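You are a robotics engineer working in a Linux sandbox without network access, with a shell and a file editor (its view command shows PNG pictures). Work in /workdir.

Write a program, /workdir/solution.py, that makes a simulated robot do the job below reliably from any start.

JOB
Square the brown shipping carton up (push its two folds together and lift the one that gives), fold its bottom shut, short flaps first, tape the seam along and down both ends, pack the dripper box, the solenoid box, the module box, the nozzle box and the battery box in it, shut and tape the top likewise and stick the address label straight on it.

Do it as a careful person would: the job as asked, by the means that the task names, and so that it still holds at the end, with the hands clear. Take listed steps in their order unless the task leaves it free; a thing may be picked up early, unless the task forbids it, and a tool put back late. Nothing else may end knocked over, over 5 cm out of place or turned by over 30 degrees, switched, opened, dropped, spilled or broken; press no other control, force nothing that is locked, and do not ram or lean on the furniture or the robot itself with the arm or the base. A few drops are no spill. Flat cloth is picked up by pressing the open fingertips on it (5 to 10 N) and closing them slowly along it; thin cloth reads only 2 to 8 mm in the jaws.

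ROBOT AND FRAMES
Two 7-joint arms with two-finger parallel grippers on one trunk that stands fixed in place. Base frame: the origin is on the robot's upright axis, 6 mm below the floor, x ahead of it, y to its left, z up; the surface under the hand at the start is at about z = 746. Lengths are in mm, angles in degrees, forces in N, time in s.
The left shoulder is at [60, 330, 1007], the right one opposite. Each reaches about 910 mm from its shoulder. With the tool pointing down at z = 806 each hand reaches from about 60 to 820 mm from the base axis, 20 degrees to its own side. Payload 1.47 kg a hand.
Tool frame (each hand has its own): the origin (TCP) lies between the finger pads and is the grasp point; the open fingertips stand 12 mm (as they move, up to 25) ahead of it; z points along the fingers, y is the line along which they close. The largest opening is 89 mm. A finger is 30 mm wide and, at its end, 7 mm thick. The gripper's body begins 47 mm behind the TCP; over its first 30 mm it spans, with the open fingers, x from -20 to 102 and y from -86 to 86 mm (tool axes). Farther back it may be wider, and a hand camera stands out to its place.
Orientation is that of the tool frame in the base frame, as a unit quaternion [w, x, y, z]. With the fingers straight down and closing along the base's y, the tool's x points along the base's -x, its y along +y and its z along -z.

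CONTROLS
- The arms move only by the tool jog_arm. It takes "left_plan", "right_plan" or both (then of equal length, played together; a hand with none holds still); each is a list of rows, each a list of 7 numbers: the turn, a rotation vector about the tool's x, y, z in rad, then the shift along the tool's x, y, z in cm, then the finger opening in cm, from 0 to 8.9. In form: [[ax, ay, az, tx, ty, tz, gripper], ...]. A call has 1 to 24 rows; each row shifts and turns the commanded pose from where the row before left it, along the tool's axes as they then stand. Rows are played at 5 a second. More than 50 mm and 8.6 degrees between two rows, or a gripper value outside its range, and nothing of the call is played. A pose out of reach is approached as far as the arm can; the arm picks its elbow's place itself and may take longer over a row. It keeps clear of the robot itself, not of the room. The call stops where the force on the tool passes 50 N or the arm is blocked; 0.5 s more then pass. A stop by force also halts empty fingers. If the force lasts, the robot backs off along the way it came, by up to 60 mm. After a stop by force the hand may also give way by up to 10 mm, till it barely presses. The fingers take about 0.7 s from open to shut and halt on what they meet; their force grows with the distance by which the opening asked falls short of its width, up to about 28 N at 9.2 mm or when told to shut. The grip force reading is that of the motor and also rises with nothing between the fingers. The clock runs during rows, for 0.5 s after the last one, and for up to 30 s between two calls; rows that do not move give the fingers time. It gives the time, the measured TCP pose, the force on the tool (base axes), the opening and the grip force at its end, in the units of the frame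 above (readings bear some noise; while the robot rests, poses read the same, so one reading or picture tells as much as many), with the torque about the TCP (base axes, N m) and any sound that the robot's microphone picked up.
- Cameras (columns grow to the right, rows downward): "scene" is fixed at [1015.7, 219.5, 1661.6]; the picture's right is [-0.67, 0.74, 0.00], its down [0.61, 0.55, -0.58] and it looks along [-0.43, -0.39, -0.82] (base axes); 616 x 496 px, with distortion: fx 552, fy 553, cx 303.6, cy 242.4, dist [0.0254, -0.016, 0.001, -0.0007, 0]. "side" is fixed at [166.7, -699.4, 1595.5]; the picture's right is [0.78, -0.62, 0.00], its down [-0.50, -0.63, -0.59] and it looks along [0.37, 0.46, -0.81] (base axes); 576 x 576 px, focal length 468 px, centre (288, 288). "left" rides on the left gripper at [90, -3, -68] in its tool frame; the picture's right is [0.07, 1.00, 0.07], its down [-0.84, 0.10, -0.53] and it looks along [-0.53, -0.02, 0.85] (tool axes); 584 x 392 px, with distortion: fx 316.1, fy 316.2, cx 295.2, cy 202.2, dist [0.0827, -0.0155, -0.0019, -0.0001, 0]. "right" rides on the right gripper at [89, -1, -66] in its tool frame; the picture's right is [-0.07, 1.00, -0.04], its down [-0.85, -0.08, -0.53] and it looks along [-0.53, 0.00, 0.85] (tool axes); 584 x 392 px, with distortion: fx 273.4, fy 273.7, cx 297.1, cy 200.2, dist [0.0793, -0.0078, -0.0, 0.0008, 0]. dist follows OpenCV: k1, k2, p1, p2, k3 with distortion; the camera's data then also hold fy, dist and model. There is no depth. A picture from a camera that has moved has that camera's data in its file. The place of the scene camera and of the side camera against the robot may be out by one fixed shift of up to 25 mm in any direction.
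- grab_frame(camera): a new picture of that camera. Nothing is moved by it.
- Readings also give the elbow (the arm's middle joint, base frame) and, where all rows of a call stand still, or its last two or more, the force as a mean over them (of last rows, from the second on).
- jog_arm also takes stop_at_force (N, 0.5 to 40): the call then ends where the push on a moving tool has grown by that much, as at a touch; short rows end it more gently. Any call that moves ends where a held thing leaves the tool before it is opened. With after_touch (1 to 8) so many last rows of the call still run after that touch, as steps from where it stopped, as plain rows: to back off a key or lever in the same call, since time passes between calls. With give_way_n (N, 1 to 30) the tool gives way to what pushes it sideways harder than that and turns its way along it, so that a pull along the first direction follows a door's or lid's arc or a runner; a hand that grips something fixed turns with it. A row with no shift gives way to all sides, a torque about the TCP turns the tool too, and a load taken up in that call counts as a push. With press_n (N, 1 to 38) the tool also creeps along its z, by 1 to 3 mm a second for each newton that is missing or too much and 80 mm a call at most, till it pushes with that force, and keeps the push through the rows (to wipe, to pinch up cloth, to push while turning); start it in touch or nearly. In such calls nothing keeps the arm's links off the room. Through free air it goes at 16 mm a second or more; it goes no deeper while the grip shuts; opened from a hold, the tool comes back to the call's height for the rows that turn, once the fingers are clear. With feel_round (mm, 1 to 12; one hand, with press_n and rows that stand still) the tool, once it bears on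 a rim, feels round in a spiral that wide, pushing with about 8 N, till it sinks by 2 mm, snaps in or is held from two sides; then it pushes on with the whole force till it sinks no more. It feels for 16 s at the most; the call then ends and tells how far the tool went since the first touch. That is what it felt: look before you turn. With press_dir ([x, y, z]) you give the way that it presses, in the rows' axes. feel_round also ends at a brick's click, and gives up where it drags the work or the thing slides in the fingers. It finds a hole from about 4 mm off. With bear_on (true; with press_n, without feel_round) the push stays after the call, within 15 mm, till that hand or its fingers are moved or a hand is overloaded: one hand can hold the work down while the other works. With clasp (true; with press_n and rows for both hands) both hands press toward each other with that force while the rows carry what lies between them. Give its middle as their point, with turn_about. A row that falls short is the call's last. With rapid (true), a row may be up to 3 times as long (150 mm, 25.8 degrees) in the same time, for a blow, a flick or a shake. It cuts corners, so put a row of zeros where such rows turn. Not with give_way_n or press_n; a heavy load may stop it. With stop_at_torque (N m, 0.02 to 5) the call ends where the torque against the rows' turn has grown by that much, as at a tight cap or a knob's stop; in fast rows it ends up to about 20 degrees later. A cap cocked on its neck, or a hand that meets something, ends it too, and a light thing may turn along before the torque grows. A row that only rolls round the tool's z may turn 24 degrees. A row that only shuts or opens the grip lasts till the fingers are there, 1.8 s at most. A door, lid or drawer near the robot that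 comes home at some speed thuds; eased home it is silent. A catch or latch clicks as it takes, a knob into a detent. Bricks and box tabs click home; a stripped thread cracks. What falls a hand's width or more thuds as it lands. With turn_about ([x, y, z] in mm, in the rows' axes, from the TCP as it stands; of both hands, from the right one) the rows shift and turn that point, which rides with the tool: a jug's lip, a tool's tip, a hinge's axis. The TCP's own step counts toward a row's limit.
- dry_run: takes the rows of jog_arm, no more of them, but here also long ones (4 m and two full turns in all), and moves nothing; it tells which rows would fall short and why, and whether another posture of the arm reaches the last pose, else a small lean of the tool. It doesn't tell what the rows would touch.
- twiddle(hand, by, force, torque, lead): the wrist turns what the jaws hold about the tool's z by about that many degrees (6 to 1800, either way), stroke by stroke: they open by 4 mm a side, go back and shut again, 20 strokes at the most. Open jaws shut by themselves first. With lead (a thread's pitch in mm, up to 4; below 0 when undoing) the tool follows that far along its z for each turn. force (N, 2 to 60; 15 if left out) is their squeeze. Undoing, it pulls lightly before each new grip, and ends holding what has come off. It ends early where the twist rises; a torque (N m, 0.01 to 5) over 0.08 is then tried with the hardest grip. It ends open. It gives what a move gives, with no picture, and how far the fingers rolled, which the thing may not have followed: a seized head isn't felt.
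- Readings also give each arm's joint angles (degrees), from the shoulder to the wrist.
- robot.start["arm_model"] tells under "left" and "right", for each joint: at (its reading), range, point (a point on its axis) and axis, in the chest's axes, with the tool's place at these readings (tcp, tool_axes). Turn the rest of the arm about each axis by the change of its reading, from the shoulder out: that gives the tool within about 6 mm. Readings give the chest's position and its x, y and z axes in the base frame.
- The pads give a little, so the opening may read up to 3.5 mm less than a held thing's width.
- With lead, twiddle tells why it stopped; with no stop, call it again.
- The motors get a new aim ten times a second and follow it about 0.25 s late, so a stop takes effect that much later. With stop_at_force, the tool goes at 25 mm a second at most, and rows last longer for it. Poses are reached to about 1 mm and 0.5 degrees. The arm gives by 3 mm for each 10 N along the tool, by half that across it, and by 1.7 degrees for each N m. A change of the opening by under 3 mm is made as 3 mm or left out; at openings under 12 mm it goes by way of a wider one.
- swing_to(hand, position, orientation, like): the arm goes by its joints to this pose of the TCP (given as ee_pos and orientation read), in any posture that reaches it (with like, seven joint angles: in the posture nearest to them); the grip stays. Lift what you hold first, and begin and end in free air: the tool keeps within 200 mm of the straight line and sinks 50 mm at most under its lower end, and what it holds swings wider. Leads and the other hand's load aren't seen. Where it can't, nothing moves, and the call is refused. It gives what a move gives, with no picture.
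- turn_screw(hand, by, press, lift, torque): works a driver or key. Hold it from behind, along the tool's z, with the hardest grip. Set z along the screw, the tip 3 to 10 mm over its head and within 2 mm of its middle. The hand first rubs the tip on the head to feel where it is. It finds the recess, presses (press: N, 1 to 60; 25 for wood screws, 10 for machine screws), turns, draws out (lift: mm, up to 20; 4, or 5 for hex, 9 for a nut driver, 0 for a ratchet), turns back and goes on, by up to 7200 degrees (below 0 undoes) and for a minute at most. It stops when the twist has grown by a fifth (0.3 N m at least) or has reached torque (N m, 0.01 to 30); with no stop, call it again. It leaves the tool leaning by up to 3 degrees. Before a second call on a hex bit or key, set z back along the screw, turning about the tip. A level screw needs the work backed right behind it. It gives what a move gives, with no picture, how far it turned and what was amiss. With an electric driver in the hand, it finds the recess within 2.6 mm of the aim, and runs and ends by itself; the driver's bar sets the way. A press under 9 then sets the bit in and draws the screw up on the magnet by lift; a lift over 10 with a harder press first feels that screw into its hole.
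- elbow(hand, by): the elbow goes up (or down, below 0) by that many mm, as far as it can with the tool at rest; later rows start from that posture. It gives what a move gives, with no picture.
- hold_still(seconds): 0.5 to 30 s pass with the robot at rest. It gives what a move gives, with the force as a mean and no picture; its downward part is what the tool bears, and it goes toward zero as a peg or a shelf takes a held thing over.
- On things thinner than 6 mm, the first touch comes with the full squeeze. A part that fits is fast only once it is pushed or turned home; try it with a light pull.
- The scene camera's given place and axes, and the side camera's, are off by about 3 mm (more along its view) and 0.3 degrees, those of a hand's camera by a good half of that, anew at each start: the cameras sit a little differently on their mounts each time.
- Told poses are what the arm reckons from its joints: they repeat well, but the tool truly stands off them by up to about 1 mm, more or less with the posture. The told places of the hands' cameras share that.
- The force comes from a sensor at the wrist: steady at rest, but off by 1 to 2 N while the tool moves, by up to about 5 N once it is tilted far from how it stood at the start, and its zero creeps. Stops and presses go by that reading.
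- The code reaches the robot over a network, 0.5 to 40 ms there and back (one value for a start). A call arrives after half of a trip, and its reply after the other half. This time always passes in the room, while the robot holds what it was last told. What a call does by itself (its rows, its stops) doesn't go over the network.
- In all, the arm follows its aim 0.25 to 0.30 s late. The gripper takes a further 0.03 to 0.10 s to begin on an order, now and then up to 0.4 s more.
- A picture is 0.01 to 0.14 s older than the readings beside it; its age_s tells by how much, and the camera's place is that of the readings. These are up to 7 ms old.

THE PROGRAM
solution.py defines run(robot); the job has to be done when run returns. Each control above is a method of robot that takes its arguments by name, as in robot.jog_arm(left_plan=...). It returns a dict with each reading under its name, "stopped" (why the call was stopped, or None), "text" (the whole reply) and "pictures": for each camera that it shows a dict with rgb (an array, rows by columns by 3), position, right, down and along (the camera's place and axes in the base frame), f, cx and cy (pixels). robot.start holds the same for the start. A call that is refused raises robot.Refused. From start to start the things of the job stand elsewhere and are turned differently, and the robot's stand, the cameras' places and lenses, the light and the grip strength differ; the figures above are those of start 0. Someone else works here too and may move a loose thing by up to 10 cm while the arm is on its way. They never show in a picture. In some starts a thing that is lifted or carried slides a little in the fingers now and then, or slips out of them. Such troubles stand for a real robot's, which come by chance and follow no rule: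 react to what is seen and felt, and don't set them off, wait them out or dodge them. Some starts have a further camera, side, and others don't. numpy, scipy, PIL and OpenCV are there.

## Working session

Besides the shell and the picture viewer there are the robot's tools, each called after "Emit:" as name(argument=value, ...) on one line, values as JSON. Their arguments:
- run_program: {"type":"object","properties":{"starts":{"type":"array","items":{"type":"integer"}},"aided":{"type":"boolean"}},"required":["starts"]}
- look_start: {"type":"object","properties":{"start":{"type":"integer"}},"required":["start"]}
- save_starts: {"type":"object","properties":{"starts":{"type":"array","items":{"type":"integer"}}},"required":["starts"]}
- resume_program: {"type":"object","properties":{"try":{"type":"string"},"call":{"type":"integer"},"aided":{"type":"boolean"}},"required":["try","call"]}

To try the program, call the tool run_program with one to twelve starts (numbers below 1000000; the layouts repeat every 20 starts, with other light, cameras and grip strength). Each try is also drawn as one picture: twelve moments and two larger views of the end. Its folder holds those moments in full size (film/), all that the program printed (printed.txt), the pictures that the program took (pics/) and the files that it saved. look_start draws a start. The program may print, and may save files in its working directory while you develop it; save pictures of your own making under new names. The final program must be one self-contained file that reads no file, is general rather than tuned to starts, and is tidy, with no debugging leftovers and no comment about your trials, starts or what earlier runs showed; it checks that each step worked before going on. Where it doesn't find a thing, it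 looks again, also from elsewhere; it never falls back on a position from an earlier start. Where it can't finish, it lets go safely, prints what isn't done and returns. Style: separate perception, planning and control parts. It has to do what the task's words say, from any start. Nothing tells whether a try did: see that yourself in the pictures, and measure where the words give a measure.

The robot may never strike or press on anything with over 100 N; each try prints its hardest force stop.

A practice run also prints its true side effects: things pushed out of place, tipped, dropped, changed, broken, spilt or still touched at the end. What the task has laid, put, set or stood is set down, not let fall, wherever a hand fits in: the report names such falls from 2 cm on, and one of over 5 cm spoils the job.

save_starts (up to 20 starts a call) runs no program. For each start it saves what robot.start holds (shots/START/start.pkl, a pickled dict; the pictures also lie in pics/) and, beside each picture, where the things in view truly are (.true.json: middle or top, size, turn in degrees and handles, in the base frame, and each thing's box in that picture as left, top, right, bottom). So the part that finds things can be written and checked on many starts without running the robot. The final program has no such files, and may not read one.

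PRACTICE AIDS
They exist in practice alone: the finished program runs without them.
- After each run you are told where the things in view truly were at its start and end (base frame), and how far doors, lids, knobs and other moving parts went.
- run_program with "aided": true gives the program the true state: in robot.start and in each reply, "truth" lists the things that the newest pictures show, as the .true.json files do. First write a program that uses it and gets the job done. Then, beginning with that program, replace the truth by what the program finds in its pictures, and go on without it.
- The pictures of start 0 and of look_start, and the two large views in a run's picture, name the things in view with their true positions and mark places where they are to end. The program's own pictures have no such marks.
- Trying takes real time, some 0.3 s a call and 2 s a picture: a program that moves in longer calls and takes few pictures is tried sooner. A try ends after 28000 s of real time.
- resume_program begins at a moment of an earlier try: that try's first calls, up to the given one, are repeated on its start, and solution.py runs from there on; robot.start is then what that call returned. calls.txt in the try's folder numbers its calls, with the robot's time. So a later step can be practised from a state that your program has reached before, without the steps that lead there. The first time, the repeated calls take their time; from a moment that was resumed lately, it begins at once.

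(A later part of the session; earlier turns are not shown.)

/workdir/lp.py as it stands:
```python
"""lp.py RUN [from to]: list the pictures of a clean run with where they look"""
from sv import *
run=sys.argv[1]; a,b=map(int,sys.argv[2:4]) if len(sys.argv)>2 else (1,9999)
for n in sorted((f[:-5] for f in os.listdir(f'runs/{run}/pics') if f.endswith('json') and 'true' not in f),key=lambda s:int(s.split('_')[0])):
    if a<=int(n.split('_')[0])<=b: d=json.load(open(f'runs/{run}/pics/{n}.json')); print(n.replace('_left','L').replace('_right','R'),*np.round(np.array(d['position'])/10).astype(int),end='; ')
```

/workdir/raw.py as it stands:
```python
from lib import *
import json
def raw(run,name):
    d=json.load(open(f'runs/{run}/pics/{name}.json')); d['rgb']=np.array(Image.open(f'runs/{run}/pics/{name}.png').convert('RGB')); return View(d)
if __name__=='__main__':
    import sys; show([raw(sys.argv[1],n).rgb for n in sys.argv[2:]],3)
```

View /workdir/runs/095_start452/film.png

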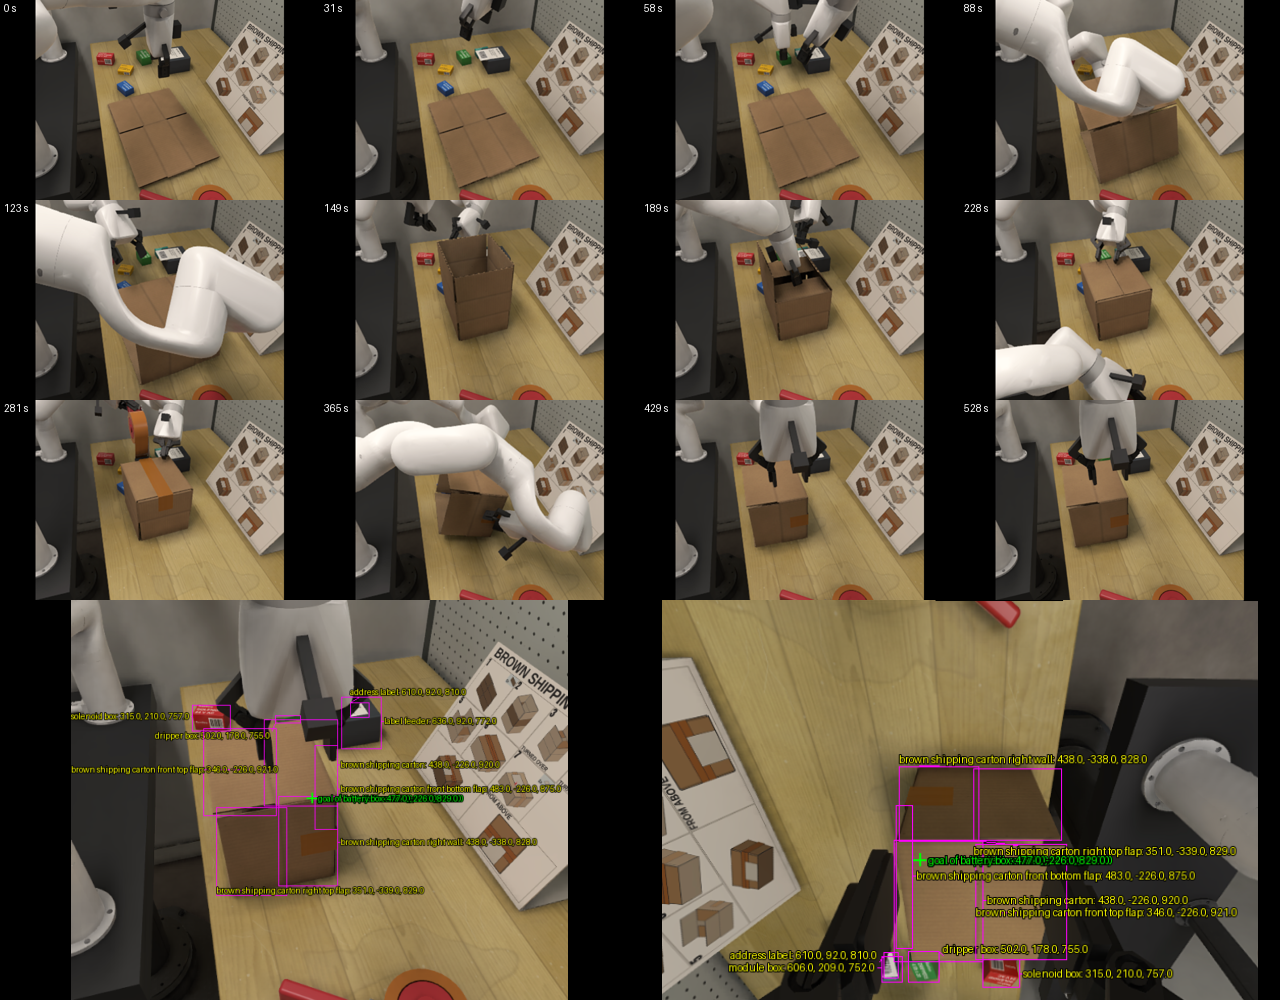

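View /workdir/runs/095_start453/film.png

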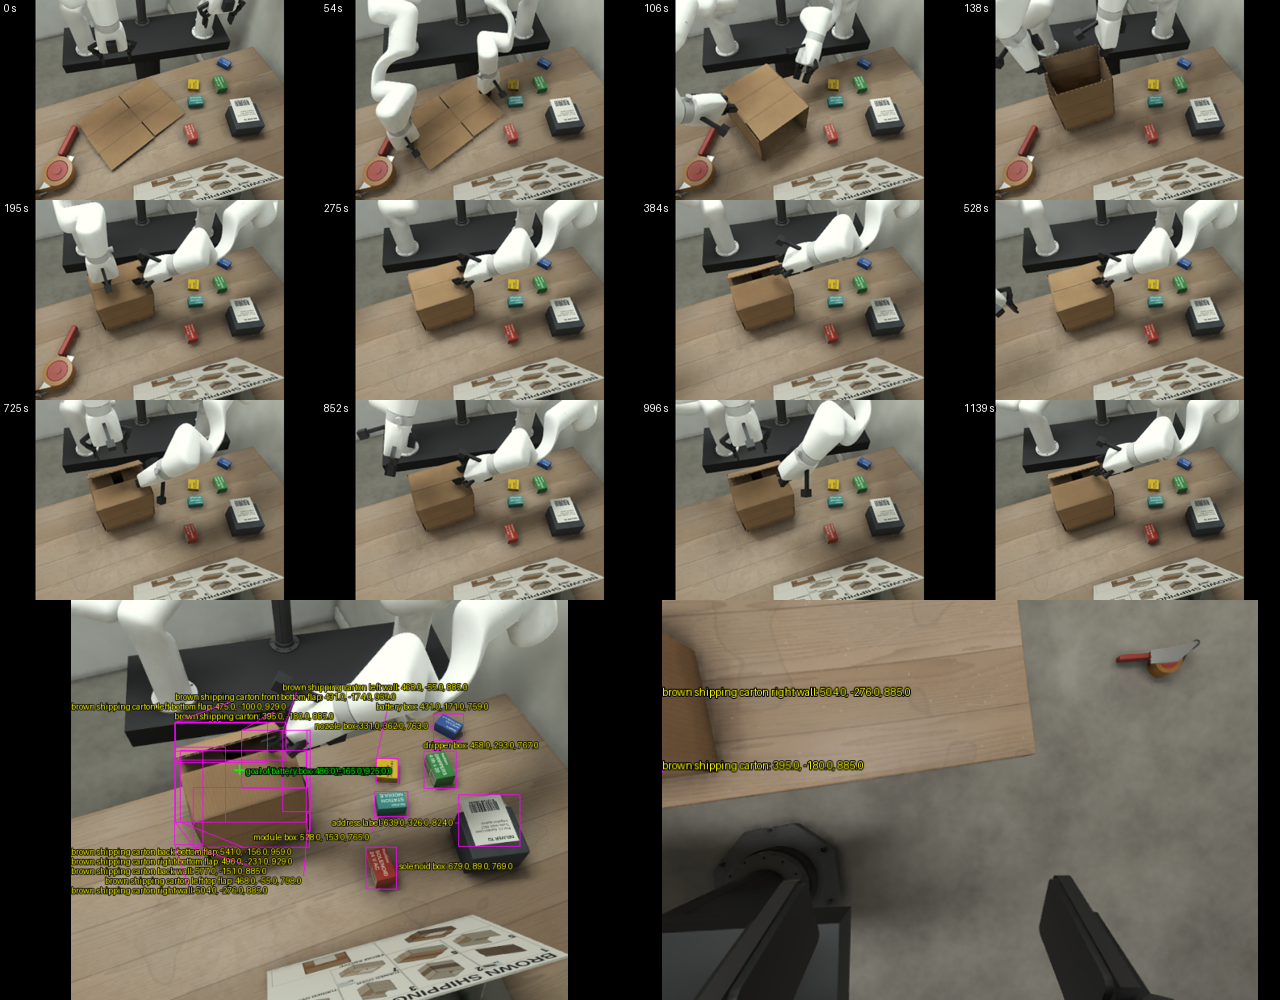

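```bash
cd /workdir && cat parts/60_job.py | sed -n 1,420p
```

```text
# ======================================================================================
# THE JOB
# ======================================================================================

class Job:
    """The steps of the job. Each looks first, acts, and checks what came of it."""

    def __init__(self, hands):
        self.hands, self.scene = hands, Scene(hands.planner)
        self.lookout = Lookout(hands, self.scene)
        self.unloaded, self.gun_home = {}, None
        self.upright = set()        # the hands whose flap has not been bent yet
        self.missed_at = []         # the places where a thing was not seen between the fingers

    def steps(self):
        return [("survey the bench", partial(self.insist, self.lookout.survey)), ("square the carton", self.square),
                ("stand the carton up", self.stand_up), ("fold the bottom shut", partial(self.fold, 120, 3)),
                ("tape the bottom", self.tape), ("turn the carton over", self.turn_over),
                *[(f"pack the {name} box", partial(self.pack, name)) for name in BOX_SIZES],
                ("fold the top shut", partial(self.fold, 104, 9)), ("tape the top", self.tape),
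                ("stick the label on", self.stick_label)]

    def clear_hands(self, hands=(LEFT, RIGHT)):
        for hand in hands:
            self.hands.withdraw(hand, self.scene.level + 270)

    def insist(self, action, mend=None, hands=(LEFT, RIGHT), tries=3):
        """Do something; if it fails, take the hands clear, mend what has to be mended, and begin it anew."""
        for _ in range(tries - 1):
            try:
                return action()
            except Failed as trouble:
                print(f"trying again: {trouble}")
                self.clear_hands(hands)
                if mend:
                    mend()
        return action()

    def set_down(self, hand, pose, touch=3, early=30):
        """Lower a held thing to a pose, or till it stands a little `early`, and let go of it."""
        hands = self.hands
        if not hands.move({hand: shifted(pose, -Z * 14)}, step=10, touch=touch) or hands.pose(hand).p[2] > pose.p[2] + early:
            raise Failed(f"the {hands.loads[hand].name} does not come to stand where it should")
        hands.unload(hand)
        hands.grip(hand, pose.g)

    def put_on_bench(self, hand, pose, touch=3):
        self.hands.reach(hand, [from_above(pose)], NEAR_THINGS)
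        self.set_down(hand, pose, touch, 90)
        self.hands.move({hand: from_above(pose)[0]})

    def put_back(self, hand):
        name, source, grasp = self.hands.loads[hand]
        home = self.gun_home if name == "gun" else source
        self.put_on_bench(hand, source.relative_to(grasp).carrier(home.centre, home.R, max(grasp.g + 10, 56)), 7)

    def let_go(self):
        """Put back whatever is still held, and take the hands clear."""
        self.clear_hands()
        for hand in list(self.hands.loads):
            with contextlib.suppress(Failed):
                self.put_back(hand)

    def press_along(self, paths, force, travel, step):
        """Bear down at the start of paths, given by hand, and keep that depth along them."""
        hands = self.hands
        for hand in paths:
            hands.bear(hand, -Z, force, self.unloaded[hand], travel)
        hands.move({hand: [shifted(pose, hands.aim[hand].p - path[0].p) for pose in path[1:]]
                    for hand, path in paths.items()}, step=step)

    def tare(self, *hands):
        self.unloaded.update({hand: self.hands.force(hand) for hand in hands})

    def check_clasp(self, carton):
        if min((self.hands.force(hand) - self.unloaded[hand]) @ carton.R[:, 0] * OUTWARD[hand] for hand in OTHER) < 3.5:
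            raise Failed("the hands have no hold of the carton")

    def check_there(self, name, thing, seen):
        """Fail if a thing is not seen between the fingers. If it is then found at the same place, it was only hidden by glare."""
        if not seen and all(norm(thing.centre - place) > 8 for place in self.missed_at):
            self.missed_at.append(thing.centre)
            raise Failed(f"the {name} is not seen between the fingers")

    # ---- erecting and turning the carton ----

    def put_aside(self, name):
        box = self.lookout.box(name)
        self.move_box(name, box, [(99, LEFT, (0, 0))], box.centre + Y * 330)

    def make_room_for(self, plan, wanted):
        """The choice that a plan makes. As long as its margin is scant, boxes are first moved out of the way."""
        rated = plan()
        for name in self.scene.boxes_in_the_way():
            if rated[0] < 10:
                with contextlib.suppress(Failed):
                    self.insist(partial(self.put_aside, name), self.let_go)
                self.let_go()
                rated = plan()
        return chosen([rated], wanted)

    def drag(self, flat):
        (reach, slide, leave), goal = self.make_room_for(partial(self.scene.dragging, flat), "room to square the carton")
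        self.hands.approach_both(whole([reach, slide, leave]), NEAR_THINGS)
        self.hands.play(reach)
        self.tare(LEFT, RIGHT)
        self.press_along(slide.paths, 8, 20, slide.step)
        self.hands.play(leave)
        self.scene.obstacles["carton"] = goal
        self.hands.park(LEFT)

    def open_up(self):
        hands, scene = self.hands, self.scene
        for drags_left in (3, 2, 1, 0):
            flat = self.lookout.flat_carton()
            margin, plan = scene.squaring(flat)
            if margin > 2 * drags_left:
                break
            if not drags_left:
                raise Failed("the carton does not come to lie where it can be squared")
            self.drag(flat)
        stages, tube = plan
        hands.approach_both(whole(stages), NEAR_THINGS)
        if hands.play(*stages[:2]):
            raise Failed("a finger has met something beside the fold")
        self.tare(LEFT, RIGHT)
        hands.play(stages[2])
        self.check_clasp(flat)
        hands.play(*stages[3:-1])
        hands.wait(14)
        hands.play(stages[-1])
        scene.note_carton(tube)
        if abs(self.lookout.carton(LEFT, "tube")[1]) > 14:
            raise Failed("the carton does not stay square")

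    def square(self):
        self.insist(self.open_up)

    def tip(self, goal, turn):
        hands, start = self.hands, self.scene.carton
        stages = chosen([self.scene.tipping(start, goal, turn)], "room to clasp the carton")
        reach, squeeze, carry, land, release, leave = stages
        hands.approach_both(whole(stages), NEAR_THINGS)
        if hands.play(reach):
            raise Failed("a hand has met something beside the carton")
        self.tare(LEFT, RIGHT)
        hands.play(squeeze)
        self.check_clasp(start)
        hands.play(carry, land)
        hands.move({hand: shifted(hands.aim[hand], goal.R[:, 0] * OUTWARD[hand] * 6) for hand in OTHER}, step=3)
        hands.play(release, leave)
        self.scene.note_carton(goal)

    def tip_from(self, state, goal, turn, check=None):
        """Tip the carton; if it gets away or falls back as it was, find it again."""
        scene, height = self.scene, self.scene.carton.centre[2]

        def action():
            self.tip(goal, turn)
            if check:
                check()

        def mend():
            scene.note_carton(carton_at(scene.carton.centre, height, scene.carton.yaw), state == "taped")
            self.lookout.carton(LEFT, state)

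        self.insist(action, mend)

    def stand_up(self):
        place = self.make_room_for(self.scene.standing_place, "place to work on the carton")
        self.tip_from("tube", place, 90, partial(self.lookout.carton, RIGHT, "open"))

    def look_in(self):
        self.hands.park(RIGHT)
        self.lookout.carton(LEFT, "open")

    def turn_over(self):
        lying, upright, turn = self.make_room_for(self.scene.turning, "room to turn the carton over")
        self.tip_from("taped", lying, turn)
        self.tip_from("mouth away" if turn < 0 else "mouth near", upright, turn, self.look_in)

    # ---- shutting and taping ----

    def lead_flaps(self, paths):
        """From above, lead flaps along paths, given by hand; bear down on the edges of those that stand upright."""
        hands, first = self.hands, 2
        self.tare(*paths)
        hands.move({hand: path[1] for hand, path in paths.items()}, step=8)
        if self.upright & paths.keys():
            self.press_along({hand: path[1:6] for hand, path in paths.items()}, 12, 7, 9)
            self.upright, first = self.upright - paths.keys(), 6
        hands.move({hand: path[first:] for hand, path in paths.items()}, step=9)

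    def fold_short(self, crease_angle, crease_time):
        hands, flaps = self.hands, Flaps(self.scene.carton)
        paths = {hand: flaps.short(hand, crease_angle) for hand in OTHER}
        hands.approach_both(paths, NEAR_CARTON)
        self.lead_flaps(paths)
        hands.wait(crease_time)
        hands.move({hand: flaps.off_short(hand, crease_angle) for hand in OTHER})

    def fold_long(self):
        """Fold the long flaps over the short ones. The left hand is left holding them."""
        hands, flaps, touched = self.hands, Flaps(self.scene.carton), (*NEAR_CARTON, LEFT, RIGHT)
        hands.approach(LEFT, [flaps.left_path()], touched, self.scene.taping(flaps.carton)[1])
        over, high, low, down = (flaps.across_short(above) for above in (135, 60, 15, -7))
        hands.approach(RIGHT, [[over, down, over] + flaps.near()], touched, hands.bulk(LEFT, flaps.far()))
        upright = LEFT in self.upright
        if upright:
            hands.move({RIGHT: shifted(down, Z * 65)})
            hands.move({RIGHT: down}, step=10)
        self.lead_flaps({LEFT: flaps.far()[:-3]})
        if upright:
            hands.move({RIGHT: [low, high, over]}, step=25)
        hands.move({LEFT: flaps.far()[-3:]}, step=9)
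        hands.bear(LEFT, -Z, 12, self.unloaded[LEFT], 20)

        hands.move({RIGHT: flaps.near()[0]})
        self.lead_flaps({RIGHT: flaps.near()})
        hands.bear(RIGHT, -Z, 10, self.unloaded[RIGHT], 14)
        hands.move({LEFT: flaps.to_seam()}, step=15)
        hands.bear(LEFT, -Z, 13, self.unloaded[LEFT], 22)
        hands.shift(RIGHT, Z * 70 + flaps.u * 40)
        self.scene.note_carton(flaps.carton, shut=True)
        self.lookout.carton(RIGHT, "shut", "taped")

    def find_rim(self):
        if self.upright:
            with contextlib.suppress(Failed):
                self.lookout.carton(RIGHT, "open")

    def fold(self, crease_angle, crease_time):
        for action in (partial(self.fold_short, crease_angle, crease_time), self.fold_long):
            self.upright = set(OTHER)
            self.insist(action, self.find_rim)

    def lead_gun(self, spots, away):
        """Lead the gun under a fingertip through some spots, or till it falls away from under it."""
        hands, paths = self.hands, list(fingertip_paths(spots, unit(away)))
        _, *path, clear = paths[hands.approach(RIGHT, paths, ("gun",))]
        self.tare(RIGHT)
        hands.move({RIGHT: shifted(path[0], Z * 5)}, step=10)
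        hands.bear(RIGHT, -Z, 7, self.unloaded[RIGHT], 18)
        with contextlib.suppress(Failed):
            self.roll_along(path, force=7)
        hands.move({RIGHT: clear})

    def lay_gun_anew(self, gun):
        hands, hoists = self.hands, list(gun_hoists(gun))
        paths = [path + gun_landings(self.gun_home, side)[-1] for side, path in hoists] + [path for _, path in hoists]
        side, (_, grasp, *lift) = hoists[hands.approach(RIGHT, paths, ("gun", "bench")) % len(hoists)]
        self.grip_gun(grasp)
        hands.grip(RIGHT, hands.width(RIGHT) - 3.2)
        hands.load(RIGHT, "gun", gun_balls(gun_hanging(side)))
        hands.move({RIGHT: lift}, step=14)
        landings = gun_landings(self.gun_home, side) + gun_landings(gun, -side * np.sign(gun.R[2, 2]))
        _, *descent, rest = landings[hands.approach(RIGHT, landings, ("bench",))]
        hands.move({RIGHT: descent}, step=7)
        hands.move({RIGHT: rest}, step=10, touch=11)
        hands.unload(RIGHT)
        self.scene.obstacles["gun"] = self.gun_home
        hands.grip(RIGHT, grasp.g)
        hands.shift(RIGHT, Z * 100, step=20)

    def right_gun(self, gun):
        """Tip a standing gun over, draw a far one nearer, and lay any other down anew; if there is no room for that, slide it home."""
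        away = at_height(gun.centre - self.hands.planner.arms[RIGHT].shoulder, 0)
        if abs(gun.R[2, 2]) < 0.5:
            self.lead_gun(gun_tipping(gun, self.lookout.hub_side(gun)), away)
        elif norm(away) > 650:
            self.lead_gun(gun_sliding(gun, unit(away) * 585 - away), away)
        else:
            try:
                self.lay_gun_anew(gun)
            except NoWay:
                if RIGHT in self.hands.loads:
                    raise
                self.lead_gun(gun_sliding(gun, at_height(self.gun_home.centre - gun.centre, 0)), away)

    def approach_gun(self):
        """Bring the hand over the gun; returns the gun and the grasp. If a fall has left it lying badly, that is mended first."""
        for _ in range(4):
            gun = self.lookout.gun()
            if gun.R[2, 2] < -0.5:
                grasps = gun_grasps(gun)
                with contextlib.suppress(NoWay):
                    return gun, grasps[self.hands.approach(RIGHT, [from_above(pose) for pose in grasps], ("gun", "bench"))]
            if not self.gun_home:
                break
            self.right_gun(gun)
        raise Failed("the tape gun does not lie so that it can be taken")

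    def grip_gun(self, grasp, gun=None):
        """Go down to a grasp and close on the handle; if the gun is given, look first whether it is still there."""
        hands = self.hands
        if hands.move({RIGHT: grasp}, step=10, touch=8):
            raise Failed("the fingers have come down on the tape gun")
        if gun:
            self.check_there("tape gun", gun, norm(gun_offset(hands.look(RIGHT), gun)) < 14)
        if not 12 < hands.grip(RIGHT, 0) < 32:
            hands.grip(RIGHT, grasp.g)
            raise Failed("the fingers have missed the tape gun")

    def take_gun(self):
        hands, (gun, grasp) = self.hands, self.approach_gun()
        self.grip_gun(grasp, gun)
        hands.load(RIGHT, "gun", gun_balls(gun_as_held()))
        self.gun_home = self.gun_home or gun
        hands.shift(RIGHT, Z * 12, step=3)
        hands.shift(RIGHT, Z * 100, step=25)

    def present_gun(self):
        """Bring the gun to the start of its run, and return that run for the gun as it sits in the fingers."""
        hands, carton, held = self.hands, self.scene.carton, gun_as_held()
        if RIGHT not in hands.loads:
            self.take_gun()
        hands.approach(RIGHT, [TapeRun(carton, held).path()], (*NEAR_CARTON, LEFT), hands.bulk(LEFT, [Flaps(carton).on_corner(0)]))
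        _, gun, grasp = hands.loads[RIGHT]
        held, play = gun.relative_to(grasp), GUN_REST - math.degrees(math.acos(-grasp.R[2, 2]))
        along, _, droop = gun_offset(hands.look(RIGHT), held.carried_by(hands.pose(RIGHT)))
        if abs(along) > 14 or droop > play + 8:
            self.put_back(RIGHT)
            raise Failed("the tape gun has slid in the fingers")
        return TapeRun(carton, drooped(held, along, 0, (droop + play) / 2))

    def return_gun(self):
        if RIGHT in self.hands.loads:
            self.put_back(RIGHT)
        gun = self.lookout.gun()
        if self.gun_home and (norm(gun.centre - self.gun_home.centre) > 30 or angle_between(gun.R, self.gun_home.R) > 18):
            self.take_gun()
            raise Failed("the tape gun is not back in its place")
        self.gun_home = None

    def tidy_gun(self):
        """Put the gun back. If it is out of the hand but cannot be brought to its place, the job can still go on."""
        try:
            self.insist(self.return_gun, tries=4)
        except Failed as trouble:
            if RIGHT in self.hands.loads:
                raise
            print(f"not done: put the tape gun back ({trouble})")
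            self.clear_hands()

    def roll_along(self, path, push=-Z, force=8.5):
        """Lead the right hand along a path under a firm push, which is mended before each stretch."""
        hands = self.hands
        for before, pose in zip(path, path[1:]):
            hands.bear(RIGHT, push, force, self.unloaded[RIGHT], 12)
            hands.move({RIGHT: shifted(pose, hands.aim[RIGHT].p - before.p)}, step=7)

    def lay_tape(self):
        hands, flaps = self.hands, Flaps(self.scene.carton)
        way = self.insist(self.present_gun, hands=[RIGHT], tries=4)
        hands.bear(LEFT, -Z, 20, self.unloaded[LEFT], 16)

        hands.move({RIGHT: way.lead_in()}, step=25)
        self.tare(RIGHT)
        hands.bear(RIGHT, way.ahead, 6.5, self.unloaded[RIGHT], 32)
        self.roll_along(way.climb(), way.ahead, 6.5)
        hands.move({RIGHT: way.onto_lid(way.place(hands.aim[RIGHT])[0])}, step=6)
        self.roll_along(way.first_half())

        hands.move({LEFT: flaps.to_corner()}, step=18)
        hands.bear(LEFT, -Z, 20, self.unloaded[LEFT], 26)
        self.roll_along(way.second_half())
        hands.move({RIGHT: way.round_edge(way.place(hands.aim[RIGHT])[1])}, step=7)
        self.tare(RIGHT)
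        hands.bear(RIGHT, -way.ahead, 7, self.unloaded[RIGHT], 32)
        self.roll_along(way.descent(), -way.ahead, 7.5)
        hands.move({RIGHT: way.cut()}, step=20)
        hands.move({LEFT: flaps.on_corner(90)})

        self.tidy_gun()
        if not self.lookout.tape_holds():
            raise Failed("the tape does not lie along the seam and down both ends")

    def hold_shut_again(self):
        self.tidy_gun()
        self.insist(self.fold_long)

    def tape(self):
        self.insist(self.lay_tape, self.hold_shut_again, tries=4)

    # ---- packing ----

    def lift_box(self, name, hand, grasp):
        hands, box = self.hands, self.scene.obstacles[name]
        hands.reach(hand, [from_above(grasp)], NEAR_THINGS)
        hands.move({hand: shifted(grasp, Z * 50)})
        if hands.move({hand: grasp}, step=10, touch=6):
            raise Failed(f"the fingers have come down on something at the {name} box")
        self.check_there(f"{name} box", box, box_lies_at(hands.look(hand), name, box, self.scene.things(name)))
        held = box.relative_to(grasp)
        if not hands.grip_gently(hand, 2 * np.abs(held.R[1]) @ held.half):
            hands.grip(hand, grasp.g)
            raise Failed(f"the fingers have missed the {name} box")
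        hands.load(hand, name, np.array([[*held.at(side * held.half[0] / 2, 0, 0), 34] for side in (-1, 1)]))
        hands.shift(hand, Z * 10, step=5)
        hands.shift(hand, Z * 100, step=30)

    def move_box(self, name, box, holds, near):
        hand, grasp, pose = self.scene.relay(name, box, holds, near)
        self.lift_box(name, hand, grasp)
        self.put_on_bench(hand, pose)

    def take_box(self, name):
        """Lift a box with a grip that suits packing; one that lies awkwardly is first moved to a better place."""
        scene = self.scene
        box = self.lookout.box(name)
        holds = scene.packing_holds(box)
        if first_good(scene.packing_grips(name, box, holds), 10)[0] < 3:
            self.move_box(name, box, holds, scene.carton.at(-250, -40, 0))
            box = self.lookout.box(name)
        self.lift_box(name, *chosen(scene.packing_grips(name, box, holds), f"way to take the {name} box", 10))

    def bring_in(self, name):
        """Set a box into the carton, unless it has slipped into it."""
        hands, scene = self.hands, self.scene
```

```bash
cd /workdir && cat parts/55_lookout.py; cat b; ls dev* 2>/dev/null | head -40
```

```text
BENCH_UNDER_SHOULDERS = 267     # a first guess, good to some cm; the height is then felt
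WALL_GAP = 51                   # from the bench's left end to the wall
SURVEY_SPOTS = ((RIGHT, 510, -530), (RIGHT, 480, -220), (LEFT, 350, 60), (LEFT, 490, 210))
FURTHER_SPOTS = ((LEFT, 340, 250), (RIGHT, 350, -90), (RIGHT, 640, -350), (LEFT, 640, 100), (RIGHT, 400, -620), (LEFT, 480, 320))


class Lookout:
    """Takes the hands' cameras to the things, and keeps the scene up to date."""

    def __init__(self, hands, scene):
        self.hands, self.scene = hands, scene

    def picture(self, hand, target, reach, slant=0.0, bias=np.zeros(3)):
        """A picture of a point from above, slanting away from the shoulder at least as much as asked."""
        away = unit(at_height(target - self.hands.planner.arms[hand].shoulder, 0))
        self.hands.approach(hand, [[pose] for more in (0, 0.25, 0.6)
                                   for pose in viewing_poses(target, reach, away * (slant + more) + bias - Z, self.hands.aim[hand])])
        return self.hands.look(hand)

    def pictures(self, hand, target, reach, slant=0.0, bias=np.zeros(3)):
        """One picture of a point, then further ones from elsewhere for as long as they are wanted."""
        for farther, aside in ((0, 0 * X), (60, 0.3 * Y), (60, -0.3 * Y), (130, 0.25 * X)):
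            with contextlib.suppress(NoWay):
                yield self.picture(hand, target, reach + farther, slant, bias + aside)

    def overviews(self, spots):
        for hand, x, y in spots:
            with contextlib.suppress(NoWay):
                yield self.picture(hand, vec(x, y, self.scene.level), 470, bias=X * (x - 390) / 650)

    # ---- the whole bench ----

    def note_all(self, views):
        """Find all things in some views; returns the names of those that are not to be seen."""
        scene, level = self.scene, self.scene.level
        bench = scene.bench = find_bench(views, level)
        learn_bench_tone(views, bench)
        label, gun = find_label(views, bench), find_gun(views, level)
        found = {"carton": find_flat_carton(views, level), "gun": gun, "leaflet": find_leaflet(views, bench),
                 "label": label, "feeder": label and feeder_under(label),
                 **{name: find_box(views, name, level, [gun] if gun else []) for name in BOX_SIZES}}
        scene.obstacles.update({name: block for name, block in found.items() if block},
                               bench=bench._replace(half=bench.half + (10, 300, 0)),
                               wall=spanning((-3000, 3000), (bench.half[1] + WALL_GAP, 3000), (0, 3000), bench.centre, bench.R),
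                               back=spanning((bench.half[0], 3000), (-3000, 3000), (0, 3000), bench.centre, bench.R))
        return [name for name, block in found.items() if not block]

    def feel_level(self, views):
        """The height of the bench, by a touch on a bare spot of it."""
        hands = self.hands
        for spot in free_spots(self.scene.bench, self.scene.things(), vec(500, -100, 0), 45)[:120:4]:
            hand, patch = LEFT if spot[1] > 0 else RIGHT, Block(spot, np.eye(3), vec(30, 30, 0)).points(6)
            if norm(spot - hands.planner.arms[hand].shoulder) > 720 or share(views, "wood", patch) < 0.97:
                continue
            poses = [tip_pose(spot, R) for R in upright_turns(hands.aim[hand])]
            try:
                pose = poses[hands.approach(hand, [from_above(pose, 120) for pose in poses], ("bench",))]
            except NoWay:
                continue
            hands.move({hand: shifted(pose, Z * 35)})
            touched = hands.move({hand: shifted(pose, -Z * 35)}, step=2, touch=3)
            level = hands.pose(hand).p[2] - tip_reach(0)
            hands.shift(hand, Z * 120)
            if touched:
                return level
        raise Failed("the height of the bench cannot be felt")

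    def find_wall(self, views):
        """The wall stands just past the bench's left end. The left arm keeps still till that is found."""
        level = self.scene.level
        further = self.pictures(RIGHT, vec(480, 420, level), 620, 1.0)
        while not (end := bench_end(views, level)) and (view := next(further, None)):
            views.append(view)
        if not end:
            raise Failed("the end of the bench is not to be seen")
        return spanning((end.distance + WALL_GAP - 10, 3000), (-3000, 3000), (0, 3000), R=rot(Z, end.yaw))

    def survey(self):
        hands, scene = self.hands, self.scene
        level = scene.level = hands.planner.arms[LEFT].shoulder[2] - BENCH_UNDER_SHOULDERS
        scene.obstacles.update(bench=spanning((0, 3000), (-3000, 3000), (0, level + 110)),
                               back=spanning((620, 3000), (-3000, 3000), (0, level + 300)))
        views = [hands.look(hand) for hand in OTHER]
        scene.obstacles["wall"] = self.find_wall(views)
        views += self.overviews(SURVEY_SPOTS)
        self.note_all(views)
        scene.level = self.feel_level(views)
        further = self.overviews(FURTHER_SPOTS)
        while (missing := self.note_all(views)) and (view := next(further, None)):
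            views.append(view)
        if set(missing) - {"leaflet"}:
            raise Failed("not to be seen: " + ", ".join(missing))

    # ---- single things ----

    def locate(self, name, find, free_hands, reach=320):
        """Look closely at a thing where it was last seen; if it is gone, look around for it."""
        def close_look(target):
            hand = min(free_hands, key=lambda hand: norm(target - self.hands.planner.arms[hand].shoulder) + 150 * OUTWARD[hand])
            if OTHER[hand] in free_hands and norm((self.hands.pose(OTHER[hand]).p - target)[:2]) < 200:
                hand = OTHER[hand]
            return next(filter(None, map(find, self.pictures(hand, target, reach))), None)

        target = self.scene.obstacles[name].centre
        spots = [spot for spot in SURVEY_SPOTS[::-1] + FURTHER_SPOTS if spot[0] in free_hands]
        thing = close_look(target) or next(filter(None, map(find, self.overviews(spots))), None)
        if not thing:
            raise Failed(f"the {name} is not to be seen")
        if norm(thing.centre - target) > 70:
            thing = close_look(thing.centre) or thing
        self.scene.obstacles[name] = thing
        return thing

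    def flat_carton(self):
        return self.locate("carton", lambda view: find_flat_carton([view], self.scene.level), [RIGHT], 430)

    def gun(self):
        def find(view):
            return next(filter(None, (find_gun([view], self.scene.level, rest) for rest in GUN_RESTS)), None)

        return self.locate("gun", find, [RIGHT], 340)

    def hub_side(self, gun):
        """The way that a standing gun's red hub faces. On the other side the plate hides half of it."""
        side = np.sign(gun.R[:, 2] @ (self.hands.planner.arms[RIGHT].shoulder - gun.centre))
        facing, ring = side * gun.R[:, 2], gun.outward(GUN_ROLL + circle(24) + side * 26 * Z)
        view = self.picture(RIGHT, ring.mean(0), 280, bias=-0.6 * facing)
        return facing if share([view], "red", ring) > 0.75 else -facing

    def label(self):
        label = self.locate("label", lambda view: find_label([view], self.scene.bench), [LEFT], 280)
        self.scene.obstacles["feeder"] = feeder_under(label)
        return label

    def box(self, name):
        """Glare can wash out a box's colour, so it is fitted to two pictures from different sides."""
        views = []

        def find(view):
            view.cover([self.scene.obstacles["carton"]])
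            views.append(view)
            return len(views) > 1 and find_box(views[-2:], name, self.scene.level, [self.scene.obstacles["gun"]])

        return self.locate(name, find, list(OTHER))

    def carton(self, hand, *states):
        """Find the erect carton anew, in one of some states; returns the picture and the angle by which the walls are askew."""
        scene, bulk = self.scene, self.scene.obstacles["carton"]
        if "tube" in states:
            views = self.pictures(hand, bulk.at(-40, 0, bulk.half[2]), 340, bias=bulk.R[:, 0] * 0.65)
        else:
            views = self.pictures(hand, bulk.at(0, 0, bulk.half[2]), 300, 0.22)
        for view in views:
            if found := find_carton(view, states, scene.carton):
                scene.note_carton(found[0], "taped" in states)
                return view, found[1]
        raise Failed(f"the carton is not to be seen as it should be now ({states[0]})")

    def packed(self, hand, names):
        """Look into the carton and note where some boxes lie in it, on its floor or on one another."""
        scene, names = self.scene, list(names)
        first = self.carton(hand, "open")[0]
        floor, gun = scene.carton.centre[2] + Packing.FLOOR, [scene.obstacles["gun"]]
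        for view in itertools.chain([first], self.pictures(hand, scene.carton.centre, 400)):
            for name in list(names):
                box = find_box([view], name, floor, gun)
                if box and scene.in_carton(box):
                    under = scene.box_under(name, box)
                    scene.packed[name] = under and find_box([view], name, under.top, gun) or box
                    names.remove(name)
            if not names:
                return
        raise Failed(f"the {names[0]} box is not to be seen in the carton")

    def tape_holds(self):
        """Whether the flaps stay shut, with tape along the seam and down both ends."""
        view = self.carton(LEFT, "taped")[0]
        carton = self.scene.carton
        u, n = carton.R[:, 0], carton.R[:, 1]
        checks = [shows_tape(view, (carton.at(-102, 0, LID), carton.at(102, 0, LID)), n)]
        for hand, side in OUTWARD.items():
            tab = carton.at(side * END, 0, LID - 12), carton.at(side * END, 0, LID - 45)
            with contextlib.suppress(NoWay):
                checks.append(shows_tape(self.picture(hand, tab[0], 260, bias=-side * u * 0.7), tab, n))
        return all(checks)

#!/bin/bash
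# [UNTIL=word] ./b "devfile ..." [try call]...   (several pairs: the one that matches robot.start is taken)
D=$1; shift; L=""; while [ $# -gt 1 ]; do L="$L('$1', $2), "; shift 2; done
( cat parts/*.py; echo "RESUMES = [$L]; RESUME = ('', 0); UNTIL = '$UNTIL'"; cat parts_dev/dev.py parts_dev/main.py; for f in $D; do cat parts_dev/$f.py; done ) > solution.py; python3 -m py_compile solution.py
```

```bash
cd /workdir && python3 lp.py 095_start452 200 300; echo; python3 lp.py 095_start453 90 150; echo; sed -n 190,262p runs/095_start452/calls.txt | cut -c1-60 | tr '\n' ';'; python3 raw.py 095_start452 214_right 254_left 257_left 259_left 263_left 283_left
```

```text
206R 49 -61 110; 208L 43 -16 121; 211L 44 5 112; 214R 50 -47 112; 254L 45 -17 121; 257L 50 18 108; 259L 50 7 112; 263L 48 29 84; 283L 36 -17 121; 287L 35 -27 128; 295L 36 -17 121; 298L 35 -26 128; 
109R 42 -19 123; 112R 70 -43 112; 117R 67 -43 88; 126R 69 -37 112; 128R 69 -49 116; 131R 69 -26 116; 133R 57 -37 123; 136R 41 -22 121; 139R 42 -53 121; 143R 38 -9 122; 146R 47 -35 119; 148R 39 -62 122; 
190 360.3 s jog_arm;191 364.1 s jog_arm;192 365.0 s jog_arm;193 365.9 s jog_arm;194 367.0 s jog_arm;195 368.2 s jog_arm;196 370.2 s swing_to;197 371.7 s swing_to;198 373.2 s swing_to;199 374.9 s swing_to;200 376.2 s swing_to;201 377.3 s swing_to;202 378.6 s swing_to;203 379.9 s swing_to;204 381.1 s swing_to;205 382.4 s swing_to;206 386.0 s jog_arm;207 386.7 s jog_arm;208 390.5 s jog_arm;209 392.3 s jog_arm;210 397.6 s jog_arm;211 399.3 s jog_arm;212 400.2 s jog_arm;213 401.3 s jog_arm;214 402.4 s jog_arm;215 405.2 s jog_arm;216 406.6 s jog_arm;217 412.0 s jog_arm;218 412.7 s jog_arm;219 412.7 s grab_frame;220 417.9 s jog_arm;221 418.7 s jog_arm;222 418.7 s grab_frame;223 419.9 s jog_arm;224 419.9 s grab_frame;225 423.1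 s jog_arm;226 424.0 s jog_arm;227 426.5 s jog_arm;228 426.5 s grab_frame;229 427.9 s jog_arm;230 429.1 s jog_arm;231 430.0 s jog_arm;232 431.3 s jog_arm;233 432.5 s swing_to;234 433.5 s swing_to;235 434.6 s swing_to;236 435.8 s swing_to;237 436.9 s swing_to;238 437.9 s swing_to;239 439.1 s swing_to;240 440.2 s swing_to;241 440.9 s jog_arm;242 442.7 s jog_arm;243 443.6 s jog_arm;244 444.4 s jog_arm;245 446.7 s jog_arm;246 447.4 s jog_arm;247 447.4 s grab_frame;248 451.0 s jog_arm;249 451.8 s jog_arm;250 451.8 s grab_frame;251 455.5 s jog_arm;252 456.2 s jog_arm;253 458.0 s jog_arm;254 458.9 s jog_arm;255 459.7 s jog_arm;256 462.0 s jog_arm;257 462.7 s jog_arm;258 462.7 s grab_frame;259 466.4 s jog_arm;260 467.1 s jog_arm;261 467.1 s grab_frame;262 470.9 s jog_arm;
```

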